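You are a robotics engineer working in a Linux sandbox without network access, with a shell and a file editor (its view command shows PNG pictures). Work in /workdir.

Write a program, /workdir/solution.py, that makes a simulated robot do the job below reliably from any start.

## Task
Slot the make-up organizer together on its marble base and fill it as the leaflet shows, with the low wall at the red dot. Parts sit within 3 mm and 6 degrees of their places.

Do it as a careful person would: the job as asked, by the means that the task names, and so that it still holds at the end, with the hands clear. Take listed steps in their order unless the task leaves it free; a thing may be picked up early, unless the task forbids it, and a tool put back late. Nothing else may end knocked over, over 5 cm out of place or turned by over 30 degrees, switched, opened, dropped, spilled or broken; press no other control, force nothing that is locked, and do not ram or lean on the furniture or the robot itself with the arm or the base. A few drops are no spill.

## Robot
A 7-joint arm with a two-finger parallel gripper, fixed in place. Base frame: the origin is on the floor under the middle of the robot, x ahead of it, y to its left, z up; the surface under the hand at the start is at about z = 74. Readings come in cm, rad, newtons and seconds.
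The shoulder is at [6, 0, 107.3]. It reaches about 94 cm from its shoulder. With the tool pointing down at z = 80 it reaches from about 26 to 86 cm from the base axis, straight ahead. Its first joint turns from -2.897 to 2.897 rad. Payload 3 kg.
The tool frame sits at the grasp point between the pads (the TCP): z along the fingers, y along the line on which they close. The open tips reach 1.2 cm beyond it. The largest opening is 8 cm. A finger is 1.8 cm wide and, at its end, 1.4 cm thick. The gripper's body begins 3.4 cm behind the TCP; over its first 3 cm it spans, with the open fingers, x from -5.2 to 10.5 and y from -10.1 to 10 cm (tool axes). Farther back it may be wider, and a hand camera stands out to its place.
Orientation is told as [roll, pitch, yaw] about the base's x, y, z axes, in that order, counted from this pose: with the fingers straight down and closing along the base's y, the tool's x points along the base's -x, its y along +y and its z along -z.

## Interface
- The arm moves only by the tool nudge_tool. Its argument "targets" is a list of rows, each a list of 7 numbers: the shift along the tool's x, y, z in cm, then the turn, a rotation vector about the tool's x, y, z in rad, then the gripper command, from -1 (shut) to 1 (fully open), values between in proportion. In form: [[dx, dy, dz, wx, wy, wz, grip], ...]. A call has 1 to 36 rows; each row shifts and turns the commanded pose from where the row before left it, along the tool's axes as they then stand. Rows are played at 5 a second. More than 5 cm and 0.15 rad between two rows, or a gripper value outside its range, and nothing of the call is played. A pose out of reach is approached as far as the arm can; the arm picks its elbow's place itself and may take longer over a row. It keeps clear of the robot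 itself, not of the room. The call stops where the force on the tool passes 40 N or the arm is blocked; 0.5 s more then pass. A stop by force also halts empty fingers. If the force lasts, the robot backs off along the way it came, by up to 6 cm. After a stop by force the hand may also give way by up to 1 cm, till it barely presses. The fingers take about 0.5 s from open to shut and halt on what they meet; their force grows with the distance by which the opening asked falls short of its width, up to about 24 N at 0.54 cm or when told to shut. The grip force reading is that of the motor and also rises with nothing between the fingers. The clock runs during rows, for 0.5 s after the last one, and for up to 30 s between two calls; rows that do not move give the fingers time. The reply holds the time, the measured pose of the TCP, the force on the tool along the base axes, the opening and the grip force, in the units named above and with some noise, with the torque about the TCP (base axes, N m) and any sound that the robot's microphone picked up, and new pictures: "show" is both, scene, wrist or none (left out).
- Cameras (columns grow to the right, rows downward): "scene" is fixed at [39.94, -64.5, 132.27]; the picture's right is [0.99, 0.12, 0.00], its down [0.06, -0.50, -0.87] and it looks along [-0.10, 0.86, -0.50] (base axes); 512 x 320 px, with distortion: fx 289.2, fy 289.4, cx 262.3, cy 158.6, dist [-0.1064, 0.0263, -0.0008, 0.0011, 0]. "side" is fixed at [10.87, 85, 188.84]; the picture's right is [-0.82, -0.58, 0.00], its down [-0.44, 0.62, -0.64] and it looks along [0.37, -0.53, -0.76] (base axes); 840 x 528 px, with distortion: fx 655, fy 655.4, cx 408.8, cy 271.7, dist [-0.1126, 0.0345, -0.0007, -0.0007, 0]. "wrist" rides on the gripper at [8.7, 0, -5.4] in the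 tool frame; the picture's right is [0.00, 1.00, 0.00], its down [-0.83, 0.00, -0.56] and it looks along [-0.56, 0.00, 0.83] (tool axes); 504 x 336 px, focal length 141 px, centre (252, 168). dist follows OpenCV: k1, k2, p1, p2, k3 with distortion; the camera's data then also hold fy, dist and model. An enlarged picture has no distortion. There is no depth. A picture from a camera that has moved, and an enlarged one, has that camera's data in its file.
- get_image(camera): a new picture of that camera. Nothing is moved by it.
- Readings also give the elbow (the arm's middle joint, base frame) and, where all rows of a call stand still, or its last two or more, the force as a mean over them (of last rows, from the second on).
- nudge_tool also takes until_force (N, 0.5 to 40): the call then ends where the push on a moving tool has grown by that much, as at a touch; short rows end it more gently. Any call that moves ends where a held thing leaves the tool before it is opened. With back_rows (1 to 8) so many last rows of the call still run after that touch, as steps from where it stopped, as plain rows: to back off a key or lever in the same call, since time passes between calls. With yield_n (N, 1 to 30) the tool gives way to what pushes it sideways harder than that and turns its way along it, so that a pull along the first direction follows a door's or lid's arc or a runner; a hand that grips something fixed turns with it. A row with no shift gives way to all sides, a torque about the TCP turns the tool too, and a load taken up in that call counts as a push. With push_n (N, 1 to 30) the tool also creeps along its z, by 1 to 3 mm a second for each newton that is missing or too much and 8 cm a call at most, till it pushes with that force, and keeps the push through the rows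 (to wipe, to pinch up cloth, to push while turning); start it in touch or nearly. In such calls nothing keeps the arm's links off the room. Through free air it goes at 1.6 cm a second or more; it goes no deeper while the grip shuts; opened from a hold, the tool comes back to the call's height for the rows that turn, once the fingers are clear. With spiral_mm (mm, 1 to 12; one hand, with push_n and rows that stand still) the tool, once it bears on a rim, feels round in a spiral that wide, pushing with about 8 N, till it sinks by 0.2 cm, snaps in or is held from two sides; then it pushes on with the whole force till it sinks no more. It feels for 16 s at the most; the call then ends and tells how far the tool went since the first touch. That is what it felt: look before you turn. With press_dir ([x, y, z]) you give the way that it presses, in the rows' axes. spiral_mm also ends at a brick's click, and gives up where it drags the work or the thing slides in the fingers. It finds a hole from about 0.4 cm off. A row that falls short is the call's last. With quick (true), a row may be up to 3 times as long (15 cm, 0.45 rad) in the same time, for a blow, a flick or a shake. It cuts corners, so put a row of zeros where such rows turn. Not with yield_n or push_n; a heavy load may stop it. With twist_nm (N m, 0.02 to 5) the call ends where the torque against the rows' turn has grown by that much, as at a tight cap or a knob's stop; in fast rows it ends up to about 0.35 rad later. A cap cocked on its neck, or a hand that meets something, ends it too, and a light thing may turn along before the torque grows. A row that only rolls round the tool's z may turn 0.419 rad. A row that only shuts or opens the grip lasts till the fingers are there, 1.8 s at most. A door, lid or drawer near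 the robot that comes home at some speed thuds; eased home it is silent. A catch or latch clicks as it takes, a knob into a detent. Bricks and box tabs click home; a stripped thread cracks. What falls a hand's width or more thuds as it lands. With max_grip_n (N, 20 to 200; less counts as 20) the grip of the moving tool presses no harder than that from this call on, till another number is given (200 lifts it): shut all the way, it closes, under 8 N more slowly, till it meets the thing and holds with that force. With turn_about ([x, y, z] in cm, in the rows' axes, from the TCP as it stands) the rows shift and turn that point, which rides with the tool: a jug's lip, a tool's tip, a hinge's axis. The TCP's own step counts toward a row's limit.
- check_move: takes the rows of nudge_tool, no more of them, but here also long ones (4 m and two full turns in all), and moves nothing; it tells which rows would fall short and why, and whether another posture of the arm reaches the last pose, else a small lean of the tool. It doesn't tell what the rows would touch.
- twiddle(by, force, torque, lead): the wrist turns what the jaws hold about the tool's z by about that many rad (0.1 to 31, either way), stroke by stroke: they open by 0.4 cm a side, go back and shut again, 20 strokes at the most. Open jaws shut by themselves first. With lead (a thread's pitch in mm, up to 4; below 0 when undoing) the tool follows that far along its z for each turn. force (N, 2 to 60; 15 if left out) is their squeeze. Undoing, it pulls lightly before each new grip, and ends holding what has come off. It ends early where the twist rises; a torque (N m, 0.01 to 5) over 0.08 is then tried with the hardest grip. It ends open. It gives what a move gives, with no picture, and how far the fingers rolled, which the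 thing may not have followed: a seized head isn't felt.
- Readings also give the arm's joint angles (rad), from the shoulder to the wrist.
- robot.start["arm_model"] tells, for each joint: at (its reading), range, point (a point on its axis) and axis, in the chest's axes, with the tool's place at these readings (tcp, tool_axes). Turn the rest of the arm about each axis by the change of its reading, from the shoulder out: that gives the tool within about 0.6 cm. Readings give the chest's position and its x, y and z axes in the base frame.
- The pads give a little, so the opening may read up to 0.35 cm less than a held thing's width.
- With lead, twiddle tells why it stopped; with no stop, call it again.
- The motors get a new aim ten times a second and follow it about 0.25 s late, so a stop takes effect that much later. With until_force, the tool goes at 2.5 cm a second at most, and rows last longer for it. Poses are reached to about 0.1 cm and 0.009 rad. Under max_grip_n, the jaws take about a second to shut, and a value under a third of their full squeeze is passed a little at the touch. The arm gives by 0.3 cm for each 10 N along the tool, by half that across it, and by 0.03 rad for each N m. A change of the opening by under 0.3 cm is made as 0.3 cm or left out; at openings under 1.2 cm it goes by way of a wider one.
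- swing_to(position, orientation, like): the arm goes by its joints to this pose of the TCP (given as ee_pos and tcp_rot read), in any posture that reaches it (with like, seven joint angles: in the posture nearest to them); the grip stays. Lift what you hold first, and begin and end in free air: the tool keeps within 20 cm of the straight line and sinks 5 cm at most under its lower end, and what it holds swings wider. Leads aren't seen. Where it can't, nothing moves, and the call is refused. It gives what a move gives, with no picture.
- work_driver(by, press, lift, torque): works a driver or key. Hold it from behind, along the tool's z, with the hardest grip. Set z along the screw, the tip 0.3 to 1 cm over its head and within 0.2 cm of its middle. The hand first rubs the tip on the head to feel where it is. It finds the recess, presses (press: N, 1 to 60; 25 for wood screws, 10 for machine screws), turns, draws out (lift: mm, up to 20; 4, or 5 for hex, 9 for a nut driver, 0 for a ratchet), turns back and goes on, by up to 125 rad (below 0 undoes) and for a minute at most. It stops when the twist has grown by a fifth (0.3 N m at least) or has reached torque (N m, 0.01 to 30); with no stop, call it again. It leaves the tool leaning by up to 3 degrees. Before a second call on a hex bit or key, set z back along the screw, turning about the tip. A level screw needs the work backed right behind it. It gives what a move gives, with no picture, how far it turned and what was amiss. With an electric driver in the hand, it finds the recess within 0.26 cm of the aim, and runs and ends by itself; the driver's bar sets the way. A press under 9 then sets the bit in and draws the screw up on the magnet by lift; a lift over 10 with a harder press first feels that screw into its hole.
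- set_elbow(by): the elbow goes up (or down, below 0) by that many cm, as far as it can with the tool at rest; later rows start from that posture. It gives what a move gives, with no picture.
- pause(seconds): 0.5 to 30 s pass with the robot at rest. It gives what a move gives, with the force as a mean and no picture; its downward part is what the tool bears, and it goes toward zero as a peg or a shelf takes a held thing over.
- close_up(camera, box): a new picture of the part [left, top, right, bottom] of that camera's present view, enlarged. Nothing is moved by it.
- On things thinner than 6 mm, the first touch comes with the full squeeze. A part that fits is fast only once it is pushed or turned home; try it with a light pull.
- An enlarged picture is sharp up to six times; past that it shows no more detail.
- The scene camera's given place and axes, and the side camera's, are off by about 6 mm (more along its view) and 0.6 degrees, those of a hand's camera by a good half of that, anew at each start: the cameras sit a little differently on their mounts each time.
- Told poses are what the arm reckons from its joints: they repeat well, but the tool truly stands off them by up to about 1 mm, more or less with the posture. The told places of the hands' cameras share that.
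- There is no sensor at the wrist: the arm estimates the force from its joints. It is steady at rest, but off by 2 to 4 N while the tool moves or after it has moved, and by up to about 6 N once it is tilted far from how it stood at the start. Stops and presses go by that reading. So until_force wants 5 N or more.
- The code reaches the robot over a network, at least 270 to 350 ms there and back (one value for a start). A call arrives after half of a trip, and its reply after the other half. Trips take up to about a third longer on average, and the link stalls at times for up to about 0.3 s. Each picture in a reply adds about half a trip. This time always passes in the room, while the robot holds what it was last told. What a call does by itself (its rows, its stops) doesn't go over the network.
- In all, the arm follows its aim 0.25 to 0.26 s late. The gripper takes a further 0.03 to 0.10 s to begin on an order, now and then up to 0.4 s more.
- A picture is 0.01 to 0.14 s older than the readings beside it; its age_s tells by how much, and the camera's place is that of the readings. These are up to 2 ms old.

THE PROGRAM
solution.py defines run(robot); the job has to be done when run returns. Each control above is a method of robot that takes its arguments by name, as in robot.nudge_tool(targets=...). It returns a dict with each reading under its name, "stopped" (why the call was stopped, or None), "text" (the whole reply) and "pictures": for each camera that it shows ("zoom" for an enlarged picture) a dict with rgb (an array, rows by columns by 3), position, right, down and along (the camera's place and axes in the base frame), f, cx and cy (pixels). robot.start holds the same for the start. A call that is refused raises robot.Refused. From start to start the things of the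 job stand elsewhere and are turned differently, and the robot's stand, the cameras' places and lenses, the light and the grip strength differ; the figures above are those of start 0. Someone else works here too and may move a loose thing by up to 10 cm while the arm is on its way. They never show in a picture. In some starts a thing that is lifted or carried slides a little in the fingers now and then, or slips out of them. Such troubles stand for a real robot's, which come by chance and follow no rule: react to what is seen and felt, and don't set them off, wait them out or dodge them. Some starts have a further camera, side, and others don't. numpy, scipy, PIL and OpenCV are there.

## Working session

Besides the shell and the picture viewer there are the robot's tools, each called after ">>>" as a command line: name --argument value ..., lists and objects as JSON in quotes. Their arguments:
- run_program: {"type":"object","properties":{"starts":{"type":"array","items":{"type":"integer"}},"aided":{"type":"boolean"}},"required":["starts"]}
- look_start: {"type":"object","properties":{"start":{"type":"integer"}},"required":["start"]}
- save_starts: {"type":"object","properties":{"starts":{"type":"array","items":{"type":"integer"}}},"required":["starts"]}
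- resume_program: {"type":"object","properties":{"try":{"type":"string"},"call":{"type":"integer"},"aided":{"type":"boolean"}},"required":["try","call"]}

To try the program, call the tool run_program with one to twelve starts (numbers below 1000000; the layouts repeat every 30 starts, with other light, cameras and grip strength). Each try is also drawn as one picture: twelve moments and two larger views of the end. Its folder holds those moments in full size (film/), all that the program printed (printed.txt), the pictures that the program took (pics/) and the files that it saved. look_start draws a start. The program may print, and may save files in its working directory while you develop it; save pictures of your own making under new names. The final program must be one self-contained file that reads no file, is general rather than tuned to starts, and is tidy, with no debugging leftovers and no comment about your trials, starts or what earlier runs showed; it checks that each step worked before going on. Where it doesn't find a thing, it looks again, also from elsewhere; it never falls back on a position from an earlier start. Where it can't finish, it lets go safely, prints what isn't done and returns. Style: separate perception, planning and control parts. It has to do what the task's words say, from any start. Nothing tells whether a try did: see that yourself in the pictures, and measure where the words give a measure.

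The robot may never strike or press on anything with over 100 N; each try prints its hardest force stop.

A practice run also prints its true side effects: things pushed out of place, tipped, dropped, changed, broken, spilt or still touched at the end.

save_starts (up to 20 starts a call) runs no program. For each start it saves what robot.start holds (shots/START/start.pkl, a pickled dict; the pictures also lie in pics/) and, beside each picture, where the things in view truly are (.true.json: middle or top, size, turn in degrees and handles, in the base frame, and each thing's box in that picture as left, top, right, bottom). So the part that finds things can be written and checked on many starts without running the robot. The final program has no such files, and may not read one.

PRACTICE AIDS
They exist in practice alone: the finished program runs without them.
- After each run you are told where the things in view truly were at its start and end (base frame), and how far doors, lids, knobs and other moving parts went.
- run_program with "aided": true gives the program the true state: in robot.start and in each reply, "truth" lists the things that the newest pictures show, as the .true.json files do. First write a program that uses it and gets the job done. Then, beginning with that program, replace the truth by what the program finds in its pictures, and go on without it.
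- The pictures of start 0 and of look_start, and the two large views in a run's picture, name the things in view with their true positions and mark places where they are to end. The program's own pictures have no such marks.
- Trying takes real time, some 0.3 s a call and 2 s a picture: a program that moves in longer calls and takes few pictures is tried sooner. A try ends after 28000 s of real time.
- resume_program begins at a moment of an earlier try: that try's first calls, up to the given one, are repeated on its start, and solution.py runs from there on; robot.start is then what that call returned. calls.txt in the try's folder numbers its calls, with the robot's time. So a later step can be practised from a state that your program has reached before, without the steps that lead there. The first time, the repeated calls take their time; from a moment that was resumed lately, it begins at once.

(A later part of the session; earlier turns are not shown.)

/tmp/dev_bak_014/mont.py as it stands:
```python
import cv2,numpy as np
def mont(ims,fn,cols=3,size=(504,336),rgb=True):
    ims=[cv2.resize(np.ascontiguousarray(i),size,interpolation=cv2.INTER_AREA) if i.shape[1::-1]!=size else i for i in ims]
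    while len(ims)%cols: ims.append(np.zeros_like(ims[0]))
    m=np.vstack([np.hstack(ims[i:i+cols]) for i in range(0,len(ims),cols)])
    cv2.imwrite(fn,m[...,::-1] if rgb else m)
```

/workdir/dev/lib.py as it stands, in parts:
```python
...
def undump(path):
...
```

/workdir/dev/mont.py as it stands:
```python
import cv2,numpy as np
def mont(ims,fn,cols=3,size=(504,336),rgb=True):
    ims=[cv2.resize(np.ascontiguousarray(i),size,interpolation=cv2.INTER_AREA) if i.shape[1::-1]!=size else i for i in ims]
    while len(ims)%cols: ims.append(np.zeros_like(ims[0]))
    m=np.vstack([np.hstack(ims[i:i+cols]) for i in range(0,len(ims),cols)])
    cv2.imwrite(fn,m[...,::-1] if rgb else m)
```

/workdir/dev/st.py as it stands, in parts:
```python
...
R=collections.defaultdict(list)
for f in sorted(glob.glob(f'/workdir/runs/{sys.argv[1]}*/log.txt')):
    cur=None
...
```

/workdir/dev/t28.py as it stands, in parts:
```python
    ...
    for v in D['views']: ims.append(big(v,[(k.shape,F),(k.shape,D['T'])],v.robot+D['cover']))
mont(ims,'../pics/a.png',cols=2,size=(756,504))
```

>>> run_program --starts '[0,1,2,3,4,5,6,8,10,14,17,19]' --aided true

```text
start 0: the program ran to its end; ended at 215 s after 113 calls; force stops 0; side effects: none; picture: runs/017_start0/film.png
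truly, at the start (base frame, cm): low white wall middle [68.9, 47.0, 77.0], turned -90.0 degrees; medium white wall middle [73.1, 47.0, 77.7], turned -90.0 degrees; tall white wall middle [77.3, 47.0, 78.4], turned -90.0 degrees; sloped pink wall middle [64.7, 47.0, 78.2], turned -90.0 degrees; sloped pink wall middle [60.5, 47.0, 78.2], turned -90.0 degrees; sloped pink wall middle [56.3, 47.0, 78.2], turned -90.0 degrees; sloped pink wall middle [52.1, 47.0, 78.2], turned -90.0 degrees; dark brush holder middle [30.7, 3.0, 77.7], turned 90.0 degrees; dark brush holder middle [52.0, -1.5, 78.5], turned -32.0 degrees; square foundation bottle middle [87.8, -22.6, 79.6], turned -171.0 degrees; pale lipstick holder middle [75.9, 32.7, 77.5], turned 101.0 degrees; pale lipstick holder middle [70.0, -17.3, 77.5], turned 106.0 degrees; pale lipstick holder middle [91.5, -6.9, 76.7], turned 68.0 degrees; square red lipstick middle [50.0, 20.4, 78.5], turned 156.0 degrees; square orange lipstick middle [43.1, 15.3, 77.7], turned -59.0 degrees; square purple lipstick middle [75.1, 10.7, 78.5], turned -143.0 degrees
truly, at the end (base frame, cm): low white wall middle [68.9, 47.0, 77.0], turned -90.0 degrees; medium white wall middle [73.1, 47.0, 77.7], turned -90.0 degrees; tall white wall middle [70.7, 23.5, 79.9], turned -90.0 degrees; sloped pink wall middle [64.7, 47.0, 78.2], turned -90.0 degrees; sloped pink wall middle [60.5, 47.0, 78.2], turned -90.0 degrees; sloped pink wall middle [56.3, 47.0, 78.2], turned -90.0 degrees; sloped pink wall middle [52.1, 47.0, 78.2], turned -90.0 degrees; dark brush holder middle [30.7, 3.0, 77.7], turned 90.0 degrees; dark brush holder middle [52.0, -1.5, 78.5], turned -32.0 degrees; square foundation bottle middle [87.8, -22.6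, 79.6], turned -171.0 degrees; pale lipstick holder middle [75.9, 32.7, 77.5], turned 101.0 degrees; pale lipstick holder middle [70.0, -17.3, 77.5], turned 106.0 degrees; pale lipstick holder middle [91.5, -6.9, 76.7], turned 68.0 degrees; square red lipstick middle [50.0, 20.4, 78.5], turned 156.0 degrees; square orange lipstick middle [43.1, 15.3, 77.7], turned -59.0 degrees; square purple lipstick middle [75.1, 10.7, 78.5], turned -143.0 degrees

start 1: the program ran to its end; ended at 586 s after 344 calls; force stops 0; side effects: none; picture: runs/017_start1/film.png
truly, at the start (base frame, cm): low white wall middle [68.9, 27.0, 77.0], turned -90.0 degrees; medium white wall middle [73.1, 27.0, 77.7], turned -90.0 degrees; tall white wall middle [77.3, 27.0, 78.4], turned -90.0 degrees; sloped pink wall middle [64.7, 27.0, 78.2], turned -90.0 degrees; sloped pink wall middle [60.5, 27.0, 78.2], turned -90.0 degrees; sloped pink wall middle [56.3, 27.0, 78.2], turned -90.0 degrees; sloped pink wall middle [52.1, 27.0, 78.2], turned -90.0 degrees; dark brush holder middle [45.2, 12.4, 77.7], turned -139.0 degrees; dark brush holder middle [89.3, -26.9, 77.7], turned -123.0 degrees; square foundation bottle middle [34.9, -11.5, 79.6], turned -52.0 degrees; pale lipstick holder middle [46.8, -37.4, 77.1], turned -115.0 degrees; pale lipstick holder middle [67.2, -26.6, 77.5], turned 108.0 degrees; pale lipstick holder middle [69.3, -43.4, 76.7], turned -5.0 degrees; square red lipstick middle [75.6, -13.4, 78.5], turned -10.0 degrees; square orange lipstick middle [59.5, -47.3, 77.7], turned -59.0 degrees; square purple lipstick middle [76.0, -5.3, 78.5], turned -103.0 degrees
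truly, at the end (base frame, cm): low white wall middle [58.2, 1.1, 77.7], turned 90.0 degrees; medium white wall middle [63.7, 1.1, 78.4], turned 90.0 degrees; tall white wall middle [69.2, 1.1, 79.1], turned 90.0 degrees; sloped pink wall middle [64.7, 27.1, 78.2], turned -90.0 degrees; sloped pink wall middle [63.8, 3.9, 79.7], turned 0.0 degrees; sloped pink wall middle [63.8, -1.6, 79.7], turned 0.0 degrees; sloped pink wall middle [63.7, -7.2, 79.7], turned 0.0 degrees; dark brush holder middle [45.2, 12.4, 77.7], turned -139.0 degrees; dark brush holder middle [89.3, -26.9, 77.7], turned -123.0 degrees; square foundation bottle middle [34.9, -11.5, 79.6], turned -52.0 degrees; pale lipstick holder middle [46.8, -37.4, 77.1], turned -115.0 degrees; pale lipstick holder middle [67.2, -26.6, 77.5], turned 108.0 degrees; pale lipstick holder middle [69.3, -43.4, 76.7], turned -5.0 degrees; square red lipstick middle [75.6, -13.4, 78.5], turned -10.0 degrees; square orange lipstick middle [59.5, -47.3, 77.7], turned -59.0 degrees; square purple lipstick middle [76.0, -5.3, 78.5], turned -103.0 degrees

start 2: the program ran to its end; ended at 376 s after 220 calls; force stops 0; side effects: none; picture: runs/017_start2/film.png
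truly, at the start (base frame, cm): low white wall middle [73.9, 42.0, 77.0], turned -90.0 degrees; medium white wall middle [78.1, 42.0, 77.7], turned -90.0 degrees; tall white wall middle [82.3, 42.0, 78.4], turned -90.0 degrees; sloped pink wall middle [69.7, 42.0, 78.2], turned -90.0 degrees; sloped pink wall middle [65.5, 42.0, 78.2], turned -90.0 degrees; sloped pink wall middle [61.3, 42.0, 78.2], turned -90.0 degrees; sloped pink wall middle [57.1, 42.0, 78.2], turned -90.0 degrees; dark brush holder middle [84.3, -29.3, 77.7], turned 0.0 degrees; dark brush holder middle [81.6, -0.2, 78.5], turned -152.0 degrees; square foundation bottle middle [80.9, 15.2, 80.4], turned -92.0 degrees; pale lipstick holder middle [43.7, 28.3, 76.7], turned -84.0 degrees; pale lipstick holder middle [56.6, -28.2, 76.7], turned -124.0 degrees; pale lipstick holder middle [72.4, -18.7, 77.5], turned 73.0 degrees; square red lipstick middle [56.1, -20.9, 78.5], turned 131.0 degrees; square orange lipstick middle [74.5, -26.1, 77.7], turned 175.0 degrees; square purple lipstick middle [48.9, -7.4, 75.0], turned 107.0 degrees
truly, at the end (base frame, cm): low white wall middle [63.1, 16.1, 77.7], turned -90.0 degrees; medium white wall middle [68.7, 16.1, 78.4], turned -90.0 degrees; tall white wall middle [74.2, 16.0, 79.1], turned -90.0 degrees; sloped pink wall middle [69.7, 42.0, 78.2], turned -90.0 degrees; sloped pink wall middle [65.5, 42.0, 78.2], turned -90.0 degrees; sloped pink wall middle [61.3, 42.0, 78.2], turned -90.0 degrees; sloped pink wall middle [58.7, 37.9, 79.1], turned -78.0 degrees; dark brush holder middle [84.3, -29.3, 77.7], turned 0.0 degrees; dark brush holder middle [81.6, -0.2, 78.5], turned -152.0 degrees; square foundation bottle middle [80.9,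 15.2, 80.4], turned -92.0 degrees; pale lipstick holder middle [43.7, 28.3, 76.7], turned -84.0 degrees; pale lipstick holder middle [56.6, -28.2, 76.7], turned -124.0 degrees; pale lipstick holder middle [72.4, -18.7, 77.5], turned 73.0 degrees; square red lipstick middle [56.1, -20.9, 78.5], turned 131.0 degrees; square orange lipstick middle [74.5, -26.1, 77.7], turned 175.0 degrees; square purple lipstick middle [48.9, -7.4, 75.0], turned 107.0 degrees

start 3: the program ran to its end; ended at 396 s after 252 calls; force stops 0; side effects: none; picture: runs/017_start3/film.png
truly, at the start (base frame, cm): low white wall middle [73.9, 47.0, 77.0], turned -90.0 degrees; medium white wall middle [78.1, 47.0, 77.7], turned -90.0 degrees; tall white wall middle [82.3, 47.0, 78.4], turned -90.0 degrees; sloped pink wall middle [69.7, 47.0, 78.2], turned -90.0 degrees; sloped pink wall middle [65.5, 47.0, 78.2], turned -90.0 degrees; sloped pink wall middle [61.3, 47.0, 78.2], turned -90.0 degrees; sloped pink wall middle [57.1, 47.0, 78.2], turned -90.0 degrees; dark brush holder middle [79.6, -25.0, 77.7], turned -129.0 degrees; dark brush holder middle [81.5, 1.9, 78.5], turned 101.0 degrees; square foundation bottle middle [44.3, -7.6, 79.6], turned 6.0 degrees; pale lipstick holder middle [56.2, 20.2, 77.5], turned 66.0 degrees; pale lipstick holder middle [41.3, 14.7, 76.7], turned -77.0 degrees; pale lipstick holder middle [62.8, -4.3, 77.5], turned -111.0 degrees; square red lipstick middle [46.0, 8.3, 77.7], turned -23.0 degrees; square orange lipstick middle [50.5, 0.2, 75.0], turned 89.0 degrees; square purple lipstick middle [64.5, 6.4, 78.5], turned -44.0 degrees
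truly, at the end (base frame, cm): low white wall middle [63.3, 21.0, 77.7], turned 90.0 degrees; medium white wall middle [68.7, 20.9, 78.4], turned -90.0 degrees; tall white wall middle [74.2, 21.0, 79.1], turned -90.0 degrees; sloped pink wall middle [69.7, 47.0, 78.2], turned -90.0 degrees; sloped pink wall middle [65.5, 47.0, 78.2], turned -90.0 degrees; sloped pink wall middle [61.3, 47.0, 78.2], turned -90.0 degrees; sloped pink wall middle [59.9, 39.5, 79.1], turned -68.0 degrees; dark brush holder middle [79.6, -25.0, 77.7], turned -129.0 degrees; dark brush holder middle [81.5, 1.9, 78.5], turned 101.0 degrees; square foundation bottle middle [44.3, -7.6, 79.6], turned 6.0 degrees; pale lipstick holder middle [56.2, 20.2, 77.5], turned 66.0 degrees; pale lipstick holder middle [41.3, 14.7, 76.7], turned -77.0 degrees; pale lipstick holder middle [62.8, -4.3, 77.5], turned -112.0 degrees; square red lipstick middle [46.0, 8.3, 77.7], turned -23.0 degrees; square orange lipstick middle [50.5, 0.2, 75.0], turned 89.0 degrees; square purple lipstick middle [64.5, 6.4, 78.5], turned -44.0 degrees

start 4: the program ran to its end; ended at 196 s after 106 calls; force stops 0; side effects: none; picture: runs/017_start4/film.png
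truly, at the start (base frame, cm): low white wall middle [68.9, 32.0, 77.0], turned -90.0 degrees; medium white wall middle [73.1, 32.0, 77.7], turned -90.0 degrees; tall white wall middle [77.3, 32.0, 78.4], turned -90.0 degrees; sloped pink wall middle [64.7, 32.0, 78.2], turned -90.0 degrees; sloped pink wall middle [60.5, 32.0, 78.2], turned -90.0 degrees; sloped pink wall middle [56.3, 32.0, 78.2], turned -90.0 degrees; sloped pink wall middle [52.1, 32.0, 78.2], turned -90.0 degrees; dark brush holder middle [89.8, -25.7, 77.7], turned -59.0 degrees; dark brush holder middle [59.5, -26.9, 78.5], turned 10.0 degrees; square foundation bottle middle [46.8, -31.6, 80.1], turned -42.0 degrees; pale lipstick holder middle [44.4, 12.2, 76.7], turned 125.0 degrees; pale lipstick holder middle [67.9, -9.6, 77.5], turned 94.0 degrees; pale lipstick holder middle [72.3, -32.9, 77.5], turned -81.0 degrees; square red lipstick middle [72.5, -26.3, 78.5], turned -128.0 degrees; square orange lipstick middle [45.1, -23.7, 75.0], turned -76.0 degrees; square purple lipstick middle [40.0, -8.0, 77.7], turned -173.0 degrees
truly, at the end (base frame, cm): low white wall middle [68.9, 32.0, 77.0], turned -90.0 degrees; medium white wall middle [73.1, 32.0, 77.7], turned -90.0 degrees; tall white wall middle [77.5, 15.1, 75.8], turned -93.0 degrees; sloped pink wall middle [64.7, 32.0, 78.2], turned -90.0 degrees; sloped pink wall middle [60.5, 32.0, 78.2], turned -90.0 degrees; sloped pink wall middle [56.3, 32.0, 78.2], turned -90.0 degrees; sloped pink wall middle [52.1, 32.0, 78.2], turned -90.0 degrees; dark brush holder middle [89.8, -25.7, 77.7], turned -59.0 degrees; dark brush holder middle [59.5, -26.9, 78.5], turned 10.0 degrees; square foundation bottle middle [46.8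, -31.6, 80.1], turned -42.0 degrees; pale lipstick holder middle [44.4, 12.2, 76.7], turned 125.0 degrees; pale lipstick holder middle [67.9, -9.6, 77.5], turned 94.0 degrees; pale lipstick holder middle [72.3, -32.9, 77.5], turned -81.0 degrees; square red lipstick middle [72.5, -26.3, 78.5], turned -128.0 degrees; square orange lipstick middle [45.1, -23.7, 75.0], turned -76.0 degrees; square purple lipstick middle [40.0, -8.0, 77.7], turned -173.0 degrees

start 5: the program ran to its end; ended at 192 s after 105 calls; force stops 0; side effects: none; picture: runs/017_start5/film.png
truly, at the start (base frame, cm): low white wall middle [68.9, 47.0, 77.0], turned -90.0 degrees; medium white wall middle [73.1, 47.0, 77.7], turned -90.0 degrees; tall white wall middle [77.3, 47.0, 78.4], turned -90.0 degrees; sloped pink wall middle [64.7, 47.0, 78.2], turned -90.0 degrees; sloped pink wall middle [60.5, 47.0, 78.2], turned -90.0 degrees; sloped pink wall middle [56.3, 47.0, 78.2], turned -90.0 degrees; sloped pink wall middle [52.1, 47.0, 78.2], turned -90.0 degrees; dark brush holder middle [39.7, 1.9, 77.7], turned -126.0 degrees; dark brush holder middle [75.8, -21.2, 78.1], turned 128.0 degrees; square foundation bottle middle [50.7, -27.6, 76.4], turned 11.0 degrees; pale lipstick holder middle [63.0, -5.9, 77.5], turned -102.0 degrees; pale lipstick holder middle [59.0, -24.5, 76.7], turned 47.0 degrees; pale lipstick holder middle [88.0, -7.0, 76.7], turned 31.0 degrees; square red lipstick middle [72.3, -10.1, 78.5], turned 139.0 degrees; square orange lipstick middle [75.5, 7.6, 78.5], turned -50.0 degrees; square purple lipstick middle [49.8, 22.7, 78.5], turned -113.0 degrees
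truly, at the end (base frame, cm): low white wall middle [68.9, 47.0, 77.0], turned -90.0 degrees; medium white wall middle [72.8, 47.0, 77.7], turned -90.0 degrees; tall white wall middle [75.4, 43.9, 78.2], turned -90.0 degrees; sloped pink wall middle [64.7, 47.0, 78.2], turned -90.0 degrees; sloped pink wall middle [60.5, 47.0, 78.2], turned -90.0 degrees; sloped pink wall middle [56.3, 47.0, 78.2], turned -90.0 degrees; sloped pink wall middle [52.1, 47.0, 78.2], turned -90.0 degrees; dark brush holder middle [39.7, 1.9, 77.7], turned -126.0 degrees; dark brush holder middle [75.8, -21.2, 78.1], turned 128.0 degrees; square foundation bottle middle [50.7, -27.6, 76.4], turned 11.0 degrees; pale lipstick holder middle [63.0, -5.9, 77.5], turned -102.0 degrees; pale lipstick holder middle [59.0, -24.5, 76.7], turned 47.0 degrees; pale lipstick holder middle [88.0, -7.0, 76.7], turned 31.0 degrees; square red lipstick middle [72.3, -10.1, 78.5], turned 139.0 degrees; square orange lipstick middle [75.5, 7.6, 78.5], turned -50.0 degrees; square purple lipstick middle [49.8, 22.7, 78.5], turned -113.0 degrees

start 6: the program ran to its end; ended at 298 s after 176 calls; force stops 0; side effects: none; picture: runs/017_start6/film.png
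truly, at the start (base frame, cm): low white wall middle [73.9, 32.0, 77.0], turned -90.0 degrees; medium white wall middle [78.1, 32.0, 77.7], turned -90.0 degrees; tall white wall middle [82.3, 32.0, 78.4], turned -90.0 degrees; sloped pink wall middle [69.7, 32.0, 78.2], turned -90.0 degrees; sloped pink wall middle [65.5, 32.0, 78.2], turned -90.0 degrees; sloped pink wall middle [61.3, 32.0, 78.2], turned -90.0 degrees; sloped pink wall middle [57.1, 32.0, 78.2], turned -90.0 degrees; dark brush holder middle [69.2, -38.0, 77.7], turned 156.0 degrees; dark brush holder middle [41.3, -0.9, 77.7], turned 61.0 degrees; square foundation bottle middle [82.6, -43.4, 76.4], turned -95.0 degrees; pale lipstick holder middle [69.9, -21.1, 77.5], turned -173.0 degrees; pale lipstick holder middle [63.0, -22.1, 77.5], turned 6.0 degrees; pale lipstick holder middle [53.3, -0.7, 77.4], turned -65.0 degrees; square red lipstick middle [56.8, -30.9, 78.5], turned 93.0 degrees; square orange lipstick middle [55.8, -22.7, 78.5], turned -20.0 degrees; square purple lipstick middle [91.2, -22.9, 77.7], turned 122.0 degrees
truly, at the end (base frame, cm): low white wall middle [72.3, 25.2, 78.2], turned -89.0 degrees; medium white wall middle [68.7, 5.9, 78.4], turned -90.0 degrees; tall white wall middle [74.3, 6.0, 79.1], turned -90.0 degrees; sloped pink wall middle [69.7, 32.0, 78.2], turned -90.0 degrees; sloped pink wall middle [65.5, 32.0, 78.2], turned -90.0 degrees; sloped pink wall middle [61.3, 32.0, 78.2], turned -90.0 degrees; sloped pink wall middle [57.1, 32.0, 78.2], turned -90.0 degrees; dark brush holder middle [69.2, -38.0, 77.7], turned 156.0 degrees; dark brush holder middle [41.3, -0.9, 77.7], turned 61.0 degrees; square foundation bottle middle [82.6, -43.4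, 76.4], turned -95.0 degrees; pale lipstick holder middle [69.9, -21.1, 77.5], turned -173.0 degrees; pale lipstick holder middle [63.0, -22.1, 77.5], turned 6.0 degrees; pale lipstick holder middle [53.3, -0.7, 77.4], turned -65.0 degrees; square red lipstick middle [56.8, -30.9, 78.5], turned 93.0 degrees; square orange lipstick middle [55.8, -22.7, 78.5], turned -20.0 degrees; square purple lipstick middle [91.2, -22.9, 77.7], turned 122.0 degrees

start 8: the program ran to its end; ended at 536 s after 330 calls; force stops 0; side effects: none; picture: runs/017_start8/film.png
truly, at the start (base frame, cm): low white wall middle [68.9, 32.0, 77.0], turned -90.0 degrees; medium white wall middle [73.1, 32.0, 77.7], turned -90.0 degrees; tall white wall middle [77.3, 32.0, 78.4], turned -90.0 degrees; sloped pink wall middle [64.7, 32.0, 78.2], turned -90.0 degrees; sloped pink wall middle [60.5, 32.0, 78.2], turned -90.0 degrees; sloped pink wall middle [56.3, 32.0, 78.2], turned -90.0 degrees; sloped pink wall middle [52.1, 32.0, 78.2], turned -90.0 degrees; dark brush holder middle [76.9, -8.3, 78.5], turned 103.0 degrees; dark brush holder middle [69.6, -31.0, 78.5], turned 152.0 degrees; square foundation bottle middle [58.8, -40.4, 79.6], turned -57.0 degrees; pale lipstick holder middle [50.4, -24.5, 77.5], turned 40.0 degrees; pale lipstick holder middle [45.0, -3.3, 76.7], turned -34.0 degrees; pale lipstick holder middle [70.4, -20.2, 77.5], turned 80.0 degrees; square red lipstick middle [65.2, -18.4, 78.5], turned 1.0 degrees; square orange lipstick middle [44.6, 16.2, 77.7], turned -107.0 degrees; square purple lipstick middle [63.4, -24.8, 78.5], turned -100.0 degrees
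truly, at the end (base frame, cm): low white wall middle [58.2, 6.1, 77.7], turned -90.0 degrees; medium white wall middle [63.7, 6.1, 78.4], turned -90.0 degrees; tall white wall middle [69.2, 6.1, 79.1], turned -90.0 degrees; sloped pink wall middle [61.8, 20.5, 76.6], turned -38.0 degrees; sloped pink wall middle [63.7, 8.9, 79.7], turned 0.0 degrees; sloped pink wall middle [63.7, 3.3, 79.7], turned 0.0 degrees; sloped pink wall middle [63.8, -2.2, 79.7], turned 0.0 degrees; dark brush holder middle [76.9, -8.3, 78.5], turned 103.0 degrees; dark brush holder middle [69.6, -31.0, 78.5], turned 152.0 degrees; square foundation bottle middle [58.8, -40.4, 79.6], turned -57.0 degrees; pale lipstick holder middle [50.4, -24.5, 77.5], turned 40.0 degrees; pale lipstick holder middle [45.0, -3.3, 76.7], turned -34.0 degrees; pale lipstick holder middle [70.4, -20.2, 77.5], turned 80.0 degrees; square red lipstick middle [65.2, -18.4, 78.5], turned 1.0 degrees; square orange lipstick middle [44.6, 16.2, 77.7], turned -107.0 degrees; square purple lipstick middle [63.4, -24.8, 78.5], turned -100.0 degrees

start 10: the program ran to its end; ended at 460 s after 290 calls; force stops 0; side effects: none; picture: runs/017_start10/film.png
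truly, at the start (base frame, cm): low white wall middle [73.9, 32.0, 77.0], turned -90.0 degrees; medium white wall middle [78.1, 32.0, 77.7], turned -90.0 degrees; tall white wall middle [82.3, 32.0, 78.4], turned -90.0 degrees; sloped pink wall middle [69.7, 32.0, 78.2], turned -90.0 degrees; sloped pink wall middle [65.5, 32.0, 78.2], turned -90.0 degrees; sloped pink wall middle [61.3, 32.0, 78.2], turned -90.0 degrees; sloped pink wall middle [57.1, 32.0, 78.2], turned -90.0 degrees; dark brush holder middle [46.7, -13.8, 77.7], turned 110.0 degrees; dark brush holder middle [81.5, -34.5, 78.3], turned 8.0 degrees; square foundation bottle middle [41.5, -1.8, 79.6], turned 115.0 degrees; pale lipstick holder middle [90.6, -27.2, 76.7], turned 5.0 degrees; pale lipstick holder middle [67.6, -28.7, 77.5], turned -127.0 degrees; pale lipstick holder middle [80.4, -10.3, 77.5], turned -81.0 degrees; square red lipstick middle [54.9, -2.9, 78.5], turned -4.0 degrees; square orange lipstick middle [57.6, -32.8, 78.5], turned -139.0 degrees; square purple lipstick middle [72.5, -17.9, 78.5], turned 117.0 degrees
truly, at the end (base frame, cm): low white wall middle [63.2, 6.0, 77.7], turned -90.0 degrees; medium white wall middle [68.8, 6.0, 78.4], turned -90.0 degrees; tall white wall middle [74.2, 6.0, 79.1], turned -90.0 degrees; sloped pink wall middle [69.7, 32.0, 78.2], turned -90.0 degrees; sloped pink wall middle [61.8, 14.4, 80.8], turned -16.0 degrees; sloped pink wall middle [68.8, 3.2, 79.7], turned 0.0 degrees; sloped pink wall middle [68.8, -2.2, 79.7], turned 0.0 degrees; dark brush holder middle [46.7, -13.8, 77.7], turned 110.0 degrees; dark brush holder middle [81.3, -34.2, 78.3], turned 7.0 degrees; square foundation bottle middle [41.5, -1.8, 79.6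], turned 115.0 degrees; pale lipstick holder middle [90.6, -27.2, 76.7], turned 5.0 degrees; pale lipstick holder middle [67.6, -28.7, 77.5], turned -127.0 degrees; pale lipstick holder middle [80.4, -10.3, 77.5], turned -81.0 degrees; square red lipstick middle [54.9, -2.9, 78.5], turned -4.0 degrees; square orange lipstick middle [57.6, -32.8, 78.5], turned -139.0 degrees; square purple lipstick middle [72.5, -17.9, 78.5], turned 117.0 degrees

start 14: the program ran to its end; ended at 192 s after 105 calls; force stops 0; side effects: none; picture: runs/017_start14/film.png
truly, at the start (base frame, cm): low white wall middle [73.9, 32.0, 77.0], turned -90.0 degrees; medium white wall middle [78.1, 32.0, 77.7], turned -90.0 degrees; tall white wall middle [82.3, 32.0, 78.4], turned -90.0 degrees; sloped pink wall middle [69.7, 32.0, 78.2], turned -90.0 degrees; sloped pink wall middle [65.5, 32.0, 78.2], turned -90.0 degrees; sloped pink wall middle [61.3, 32.0, 78.2], turned -90.0 degrees; sloped pink wall middle [57.1, 32.0, 78.2], turned -90.0 degrees; dark brush holder middle [52.4, -27.1, 78.2], turned -89.0 degrees; dark brush holder middle [54.6, 7.5, 78.5], turned 7.0 degrees; square foundation bottle middle [45.2, -20.5, 76.4], turned 94.0 degrees; pale lipstick holder middle [70.0, -42.0, 76.7], turned -119.0 degrees; pale lipstick holder middle [91.8, -24.0, 76.7], turned 87.0 degrees; pale lipstick holder middle [62.8, -20.9, 77.5], turned 16.0 degrees; square red lipstick middle [62.8, -37.8, 77.7], turned -6.0 degrees; square orange lipstick middle [82.5, -3.7, 78.5], turned 127.0 degrees; square purple lipstick middle [47.8, -4.1, 77.7], turned 27.0 degrees
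truly, at the end (base frame, cm): low white wall middle [73.9, 32.0, 77.0], turned -90.0 degrees; medium white wall middle [78.1, 32.0, 77.7], turned -90.0 degrees; tall white wall middle [82.6, 15.7, 75.8], turned -93.0 degrees; sloped pink wall middle [69.7, 32.0, 78.2], turned -90.0 degrees; sloped pink wall middle [65.5, 32.0, 78.2], turned -90.0 degrees; sloped pink wall middle [61.3, 32.0, 78.2], turned -90.0 degrees; sloped pink wall middle [57.1, 32.0, 78.2], turned -90.0 degrees; dark brush holder middle [52.4, -27.1, 78.2], turned -89.0 degrees; dark brush holder middle [54.6, 7.5, 78.5], turned 7.0 degrees; square foundation bottle middle [45.2, -20.5, 76.4], turned 94.0 degrees; pale lipstick holder middle [70.0, -42.0, 76.7], turned -119.0 degrees; pale lipstick holder middle [91.8, -24.0, 76.7], turned 87.0 degrees; pale lipstick holder middle [62.8, -20.9, 77.5], turned 16.0 degrees; square red lipstick middle [62.8, -37.8, 77.7], turned -6.0 degrees; square orange lipstick middle [82.5, -3.7, 78.5], turned 127.0 degrees; square purple lipstick middle [47.8, -4.1, 77.7], turned 27.0 degrees

start 17: the program ran to its end; ended at 354 s after 212 calls; force stops 0; side effects: none; picture: runs/017_start17/film.png
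truly, at the start (base frame, cm): low white wall middle [68.9, 47.0, 77.0], turned -90.0 degrees; medium white wall middle [73.1, 47.0, 77.7], turned -90.0 degrees; tall white wall middle [77.3, 47.0, 78.4], turned -90.0 degrees; sloped pink wall middle [64.7, 47.0, 78.2], turned -90.0 degrees; sloped pink wall middle [60.5, 47.0, 78.2], turned -90.0 degrees; sloped pink wall middle [56.3, 47.0, 78.2], turned -90.0 degrees; sloped pink wall middle [52.1, 47.0, 78.2], turned -90.0 degrees; dark brush holder middle [68.7, 3.5, 78.5], turned -90.0 degrees; dark brush holder middle [89.6, -8.3, 77.7], turned 146.0 degrees; square foundation bottle middle [53.8, -23.4, 79.6], turned 22.0 degrees; pale lipstick holder middle [41.7, 13.7, 76.7], turned -137.0 degrees; pale lipstick holder middle [50.9, 13.5, 77.5], turned 163.0 degrees; pale lipstick holder middle [75.9, 2.8, 77.5], turned 28.0 degrees; square red lipstick middle [43.8, 4.4, 77.7], turned 25.0 degrees; square orange lipstick middle [67.8, -11.6, 78.5], turned 94.0 degrees; square purple lipstick middle [65.4, -7.5, 78.5], turned 122.0 degrees
truly, at the end (base frame, cm): low white wall middle [58.2, 20.9, 77.7], turned -90.0 degrees; medium white wall middle [63.7, 20.9, 78.4], turned -90.0 degrees; tall white wall middle [69.2, 20.9, 79.1], turned -90.0 degrees; sloped pink wall middle [64.7, 47.0, 78.2], turned -90.0 degrees; sloped pink wall middle [60.5, 47.0, 78.2], turned -90.0 degrees; sloped pink wall middle [56.3, 47.0, 78.2], turned -90.0 degrees; sloped pink wall middle [56.9, 36.8, 79.4], turned -57.0 degrees; dark brush holder middle [68.7, 3.5, 78.5], turned -90.0 degrees; dark brush holder middle [89.6, -8.3, 77.7], turned 146.0 degrees; square foundation bottle middle [53.8, -23.4, 79.6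], turned 22.0 degrees; pale lipstick holder middle [41.7, 13.7, 76.7], turned -137.0 degrees; pale lipstick holder middle [50.9, 13.5, 77.5], turned 163.0 degrees; pale lipstick holder middle [75.9, 2.8, 77.5], turned 28.0 degrees; square red lipstick middle [43.8, 4.4, 77.7], turned 25.0 degrees; square orange lipstick middle [67.8, -11.6, 78.5], turned 94.0 degrees; square purple lipstick middle [65.4, -7.5, 78.5], turned 122.0 degrees

start 19: the program ran to its end; ended at 260 s after 153 calls; force stops 0; side effects: none; picture: runs/017_start19/film.png
truly, at the start (base frame, cm): low white wall middle [68.9, 37.0, 77.0], turned -90.0 degrees; medium white wall middle [73.1, 37.0, 77.7], turned -90.0 degrees; tall white wall middle [77.3, 37.0, 78.4], turned -90.0 degrees; sloped pink wall middle [64.7, 37.0, 78.2], turned -90.0 degrees; sloped pink wall middle [60.5, 37.0, 78.2], turned -90.0 degrees; sloped pink wall middle [56.3, 37.0, 78.2], turned -90.0 degrees; sloped pink wall middle [52.1, 37.0, 78.2], turned -90.0 degrees; dark brush holder middle [49.4, -22.4, 78.5], turned -135.0 degrees; dark brush holder middle [66.2, -31.2, 77.7], turned 53.0 degrees; square foundation bottle middle [56.5, -5.6, 80.4], turned -111.0 degrees; pale lipstick holder middle [60.3, -13.5, 77.5], turned 28.0 degrees; pale lipstick holder middle [50.4, 8.2, 77.5], turned 167.0 degrees; pale lipstick holder middle [82.3, -35.4, 76.7], turned 54.0 degrees; square red lipstick middle [79.8, -25.9, 78.5], turned 80.0 degrees; square orange lipstick middle [44.5, -8.6, 75.0], turned -88.0 degrees; square purple lipstick middle [43.2, -1.3, 75.0], turned -98.0 degrees
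truly, at the end (base frame, cm): low white wall middle [68.9, 37.0, 77.0], turned -90.0 degrees; medium white wall middle [74.3, 23.2, 76.5], turned -89.0 degrees; tall white wall middle [69.2, 11.0, 79.1], turned -90.0 degrees; sloped pink wall middle [64.7, 37.0, 78.2], turned -90.0 degrees; sloped pink wall middle [60.5, 37.0, 78.2], turned -90.0 degrees; sloped pink wall middle [56.3, 37.0, 78.2], turned -90.0 degrees; sloped pink wall middle [52.1, 37.0, 78.2], turned -90.0 degrees; dark brush holder middle [49.4, -22.4, 78.5], turned -135.0 degrees; dark brush holder middle [66.2, -31.2, 77.7], turned 53.0 degrees; square foundation bottle middle [56.5, -5.6, 80.4], turned -111.0 degrees; pale lipstick holder middle [60.3, -13.5, 77.5], turned 28.0 degrees; pale lipstick holder middle [50.4, 8.2, 77.5], turned 167.0 degrees; pale lipstick holder middle [82.3, -35.4, 76.7], turned 54.0 degrees; square red lipstick middle [79.8, -25.9, 78.5], turned 80.0 degrees; square orange lipstick middle [44.5, -8.6, 75.0], turned -88.0 degrees; square purple lipstick middle [43.2, -1.3, 75.0], turned -98.0 degrees
```

```bash
cd /workdir; cat > dev/t33.py <<'E'
from lib import *
ims=[]
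for d in sorted(glob.glob('../runs/017_*'),key=lambda d:int(d.split('start')[1])):
    D=undump(glob.glob(d+'/d*_drop.pkl')[0]); n=d.split('start')[1]
    print(n,[l[5:].strip() for l in open(d+'/log.txt') if 'DROP' in l],[ (t['centre'],t['yaw'],t['tilt']) for t in D['truth'] if 'wall' in t['name'] and (t['tilt']>1 or n=='0' and 'tall' in t['name'])], len(D['views']))
    im=D['views'][int(sys.argv[1])].rgb.copy(); cv2.putText(im,n,(5,25),0,.8,(255,255,0),2); ims.append(im)
print(D['truth'][0])
mont(ims,'../pics/a.png',cols=4,size=(420,280))
E
cd dev; python3 t33.py 0
```

```text
0 ['DROP tall wall [70.634 23.376 87.083] 30 of 39'] [([70.7, 23.5, 79.9], -90.0, 0)] 7
1 ['DROP pink wall [64.66  27.178 83.766] 3 of 29'] [] 7
2 ['DROP pink wall [58.699 37.725 86.61 ] 10 of 45'] [] 7
3 ['DROP pink wall [60.063 39.377 86.704] 14 of 46'] [] 7
4 ['DROP tall wall [73.649 13.757 87.213] 25 of 39'] [([77.5, 15.1, 75.8], -93.0, 90)] 7
5 ['DROP tall wall [77.686 43.997 87.11 ] 9 of 39'] [([72.8, 47.0, 77.7], -90.0, 9), ([75.4, 43.9, 78.2], -90.0, 54)] 7
6 ['DROP low wall [72.262 25.068 86.   ] 14 of 46'] [([72.3, 25.2, 78.2], -89.0, 2)] 7
8 ['DROP pink wall [63.792 22.887 87.769] 17 of 28'] [([61.8, 20.5, 76.6], -38.0, 87)] 7
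10 ['DROP pink wall [63.454 13.908 87.732] 24 of 37'] [([68.8, 6.0, 78.4], -90.0, 2), ([61.8, 14.4, 80.8], -16.0, 29)] 7
14 ['DROP tall wall [78.48  14.497 87.074] 24 of 39'] [([82.6, 15.7, 75.8], -93.0, 90)] 7
17 ['DROP pink wall [57.554 36.909 89.52 ] 20 of 46'] [([56.9, 36.8, 79.4], -57.0, 3)] 7
19 ['DROP medium wall [70.907 23.148 90.94 ] 24 of 48'] [([74.3, 23.2, 76.5], -89.0, 102)] 7
{'name': 'low white wall', 'centre': [68.9, 37.0, 77.0], 'size': [19.4, 0.5, 3.8], 'yaw': -90.0, 'tilt': 0, 'foot_top_z': [75.1, 78.9]}
```

View /workdir/pics/a.png

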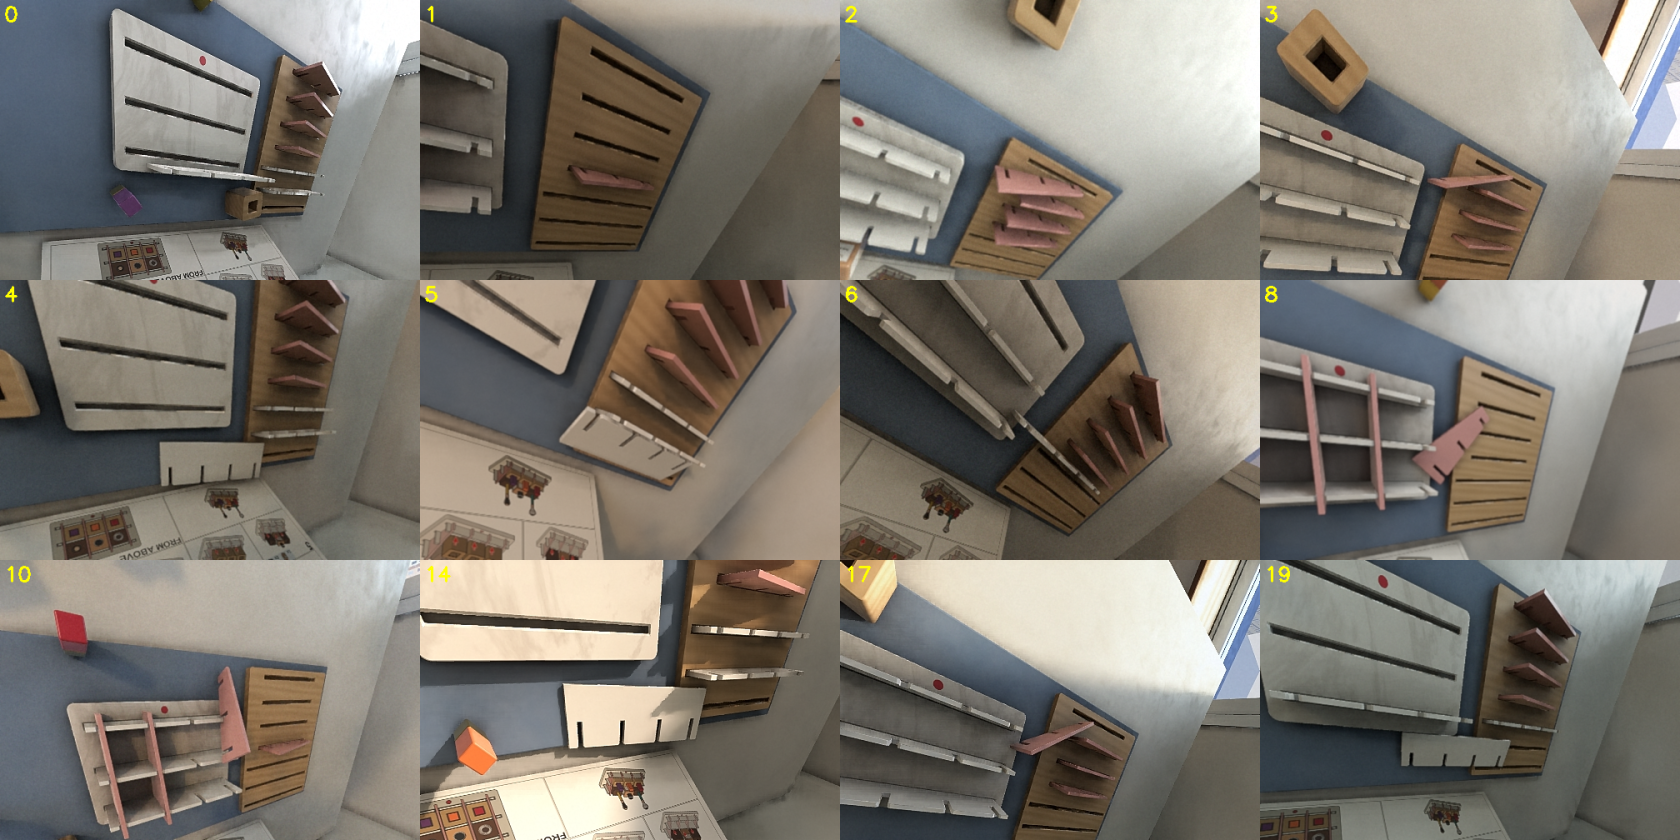

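```bash
cd /workdir/dev
python3 -c "
import cv2; print(cv2.__version__, cv2.createLineSegmentDetector())"; sed -n 1,125p p20_shapes.py; sed -n 318,367p p20_shapes.py
```

```text
4.12.0 < cv2.LineSegmentDetector 0x7f1c17058c10>
# ======================================================================================
# Models of the parts and of the hand
# ======================================================================================

class Boxes:
    """A set of oriented boxes: centres, axes (as columns) and half sizes."""

    def __init__(self, centres=(), axes=(), halves=()):
        self.centres = np.reshape(centres, (-1, 3))
        self.axes = np.reshape(axes, (-1, 3, 3))
        self.halves = np.reshape(halves, (-1, 3))

    @classmethod
    def spanning(cls, low, high):
        return cls(np.add(low, high) / 2, np.eye(3), np.abs(np.subtract(high, low)) / 2)

    def __add__(self, other):
        return Boxes(np.r_[self.centres, other.centres], np.r_[self.axes, other.axes],
                     np.r_[self.halves, other.halves])

    def __len__(self):
        return len(self.centres)

    def at(self, T):
        return Boxes(apply(T, self.centres), T[:3, :3] @ self.axes, self.halves)

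    def grown(self, margin):
        return Boxes(self.centres, self.axes, np.maximum(self.halves + margin, 0.02))

    def only(self, chosen):
        return Boxes(self.centres[chosen], self.axes[chosen], self.halves[chosen])

    @property
    def extents(self):
        """The half sizes along the outer axes."""
        return times(np.abs(self.axes), self.halves)

    @property
    def tops(self):
        return self.centres[:, 2] + self.extents[:, 2]

    def local(self, points):
        """The coordinates of points in each box, as an array by axis, box and point."""
        lines = self.axes.transpose(2, 0, 1)
        return lines @ np.reshape(points, (-1, 3)).T - (lines * self.centres).sum(2)[..., None]

    def distance(self, points):
        """The signed distance of each point from the nearest box."""
        outside = np.abs(self.local(points)) - self.halves.T[..., None]
        each = np.sqrt((np.maximum(outside, 0) ** 2).sum(0)) + np.minimum(outside.max(0), 0)
        return each.min(0, initial=np.inf).reshape(np.shape(points)[:-1])

    def hide(self, points, eye):
        """Which of the points can't be seen from the eye."""
        if not len(self) or not len(points):
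            return np.zeros(len(points), bool)
        low, high = np.minimum(points.min(0), eye), np.maximum(points.max(0), eye)
        near = self.only((np.abs(self.centres - (low + high) / 2)
                          < self.extents + (high - low) / 2).all(1))
        start, halves = near.local(eye), near.halves.T[..., None]
        pace = 1 / (near.local(points) - start + 1e-11)
        middle, spread = -start * pace, halves * np.abs(pace)
        enter, leave = (middle - spread).max(0), (middle + spread).min(0)
        return ((enter < leave) & (enter < 1) & (leave > 0)).any(0)

    def gap(self, other, limit=3.0):
        """The least gap between the two sets (negative where they overlap), up to a limit."""
        if not len(self) or not len(other):
            return limit
        offsets = other.centres - self.centres[:, None]
        i, j = np.nonzero((np.abs(offsets) - self.extents[:, None] - other.extents < limit).all(-1))
        if not len(i):
            return limit
        mine, theirs = np.swapaxes(self.axes[i], 1, 2), np.swapaxes(other.axes[j], 1, 2)
        crossed = np.cross(mine[:, :, None], theirs[:, None]).reshape(-1, 9, 3)
        lines = np.concatenate([mine, theirs, unit(crossed)], 1)
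        gaps = np.abs(times(lines, offsets[i, j]))
        gaps -= times(np.abs(lines @ self.axes[i]), self.halves[i])
        gaps -= times(np.abs(lines @ other.axes[j]), other.halves[j])
        gaps[np.linalg.norm(lines, axis=2) < 0.5] = -np.inf
        return min(limit, gaps.max(1).min())

    def along(self, poses):
        """The boxes at all of these poses."""
        poses = np.asarray(poses)[:, None]
        return Boxes(times(poses[..., :3, :3], self.centres) + poses[..., :3, 3],
                     poses[..., :3, :3] @ self.axes, np.tile(self.halves, (len(poses), 1)))

    def corners(self):
        signs = box_corners([-1] * 3, [1] * 3)
        offsets = np.einsum("bij,bkj->bki", self.axes, signs * self.halves[:, None])
        return (self.centres[:, None] + offsets).reshape(-1, 3)


class Shape:
    """A rigid thing as points along its edges, coloured points on its skin, and boxes."""

    def __init__(self, size, spacing=0.3):
        self.size, self.spacing = np.array(size, float), spacing
        self.boxes, self.core = Boxes(), Boxes()  # the core hides the shape's own far edges
        self.edges = np.zeros((0, 4, 3))  # point, tangent and the normals of both faces
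        self.sharp = np.zeros(0, bool)  # others show only where they are the outline
        self.fillets = np.zeros(0)  # the radii by which the edges are rounded
        self.skin = np.zeros((0, 2, 3))  # point, and normal times area
        self.colours = []

    def edge(self, a, b, face, other_face, sharp=True, fillet=0.0):
        length = np.linalg.norm(b - a)
        count = max(3 if sharp and length > 0.45 else 1, round(length / self.spacing))
        points = a + (b - a) * (np.arange(count)[:, None] + 0.5) / count
        rows = [[point, unit(b - a), face, other_face] for point in points]
        self.edges = np.r_[self.edges, rows]
        self.sharp = np.r_[self.sharp, [sharp] * count]
        self.fillets = np.r_[self.fillets, [fillet] * count]

    def keep(self, chosen):
        self.edges, self.sharp, self.fillets = (
            values[chosen] for values in (self.edges, self.sharp, self.fillets))

    def join(self, other, T):
        """Takes in the edges and boxes of another shape that stands at T."""
        edges = other.edges @ T[:3, :3].T
        edges[:, 0] += T[:3, 3]
        self.edges, self.sharp = np.r_[self.edges, edges], np.r_[self.sharp, other.sharp]
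        self.fillets = np.r_[self.fillets, other.fillets]
                lambda point: "gold" if point[2] < -0.9 else colour, grain=0.5)
    return shape


def brush_shape(colour, head_radius):
    shape = Shape([1.2, 1.2, 15], 0.4)
    shape.prism(circle(0.58), -7.5, 2.0)
    shape.prism(circle(0.63), 2.0, 4.0)
    shape.prism(circle(0.6), 4.0, 6.4, top_outline=circle(head_radius))
    shape.prism(circle(head_radius), 6.4, 7.5, top_outline=circle(head_radius * 0.55))
    shape.block([-0.5, -0.5, -7.5], [0.5, 0.5, 2.0], colour, grain=0.5)
    shape.fill(Boxes.spanning([-0.6, -0.6, 2.0], [0.6, 0.6, 4.8]))
    head = np.array([0.9 * head_radius] * 2)
    shape.fill(Boxes.spanning([*-head, 4.8], [*head, 7.5]))
    return shape


def finger_shape(opening):
    """The lines of the fingers that show sharply in the wrist camera."""
    shape = Shape([1.8, opening + 2.9, 1.8], 0.06)
    for side, line in itertools.product((1, -1), (((0.985, -0.45), (0.985, 0.8)),
                                                  ((1.465, -0.45), (1.465, 0.8)),
                                                  ((0.4, 1.1), (1.3, 1.1)))):
        shape.edge(*(np.array([0.9, side * (opening / 2 + y), z]) for y, z in line), X, X)
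    return shape


def finger_boxes(opening):
    """The pads, shanks and roots of both fingers, in the tool's frame."""
    boxes = Boxes()
    for side in (1, -1):
        for width, inner, outer, back, front in ((0.9, 0, 1.45, -0.6, 1.2),
                                                 (1.0, 1.0, 2.0, -1.4, -0.6),
                                                 (1.05, 1.0, 2.55, -3.4, -1.4)):
            boxes += Boxes.spanning([-width, side * (opening / 2 + inner), back],
                                    [width, side * (opening / 2 + outer), front])
    return boxes


HAND_BODY = (Boxes.spanning([-2.0, -10.1, -6.0], [2.0, 10.1, -3.4])
             + Boxes.spanning([-3.0, -10.3, -11.3], [3.0, 10.3, -6.0])
             + Boxes.spanning([-5.3, -1.7, -8.4], [-2.0, 1.7, -4.7])
             + Boxes.spanning([-3.4, -9.0, -15.6], [3.4, 4.5, -11.3])
             + Boxes.spanning([-1.5, 4.5, -13.0], [1.5, 10.3, -11.3]))
HAND_CAMERA = (Boxes([9.25, 0, -6.85], turn(-Y * 0.593), [1.35, 1.35, 1.35])
               + Boxes([5.6, 0, -8.9], turn(-Y * 0.4), [3.0, 0.5, 0.5]))


def hand_boxes(opening):
    return finger_boxes(opening) + HAND_BODY + HAND_CAMERA
```

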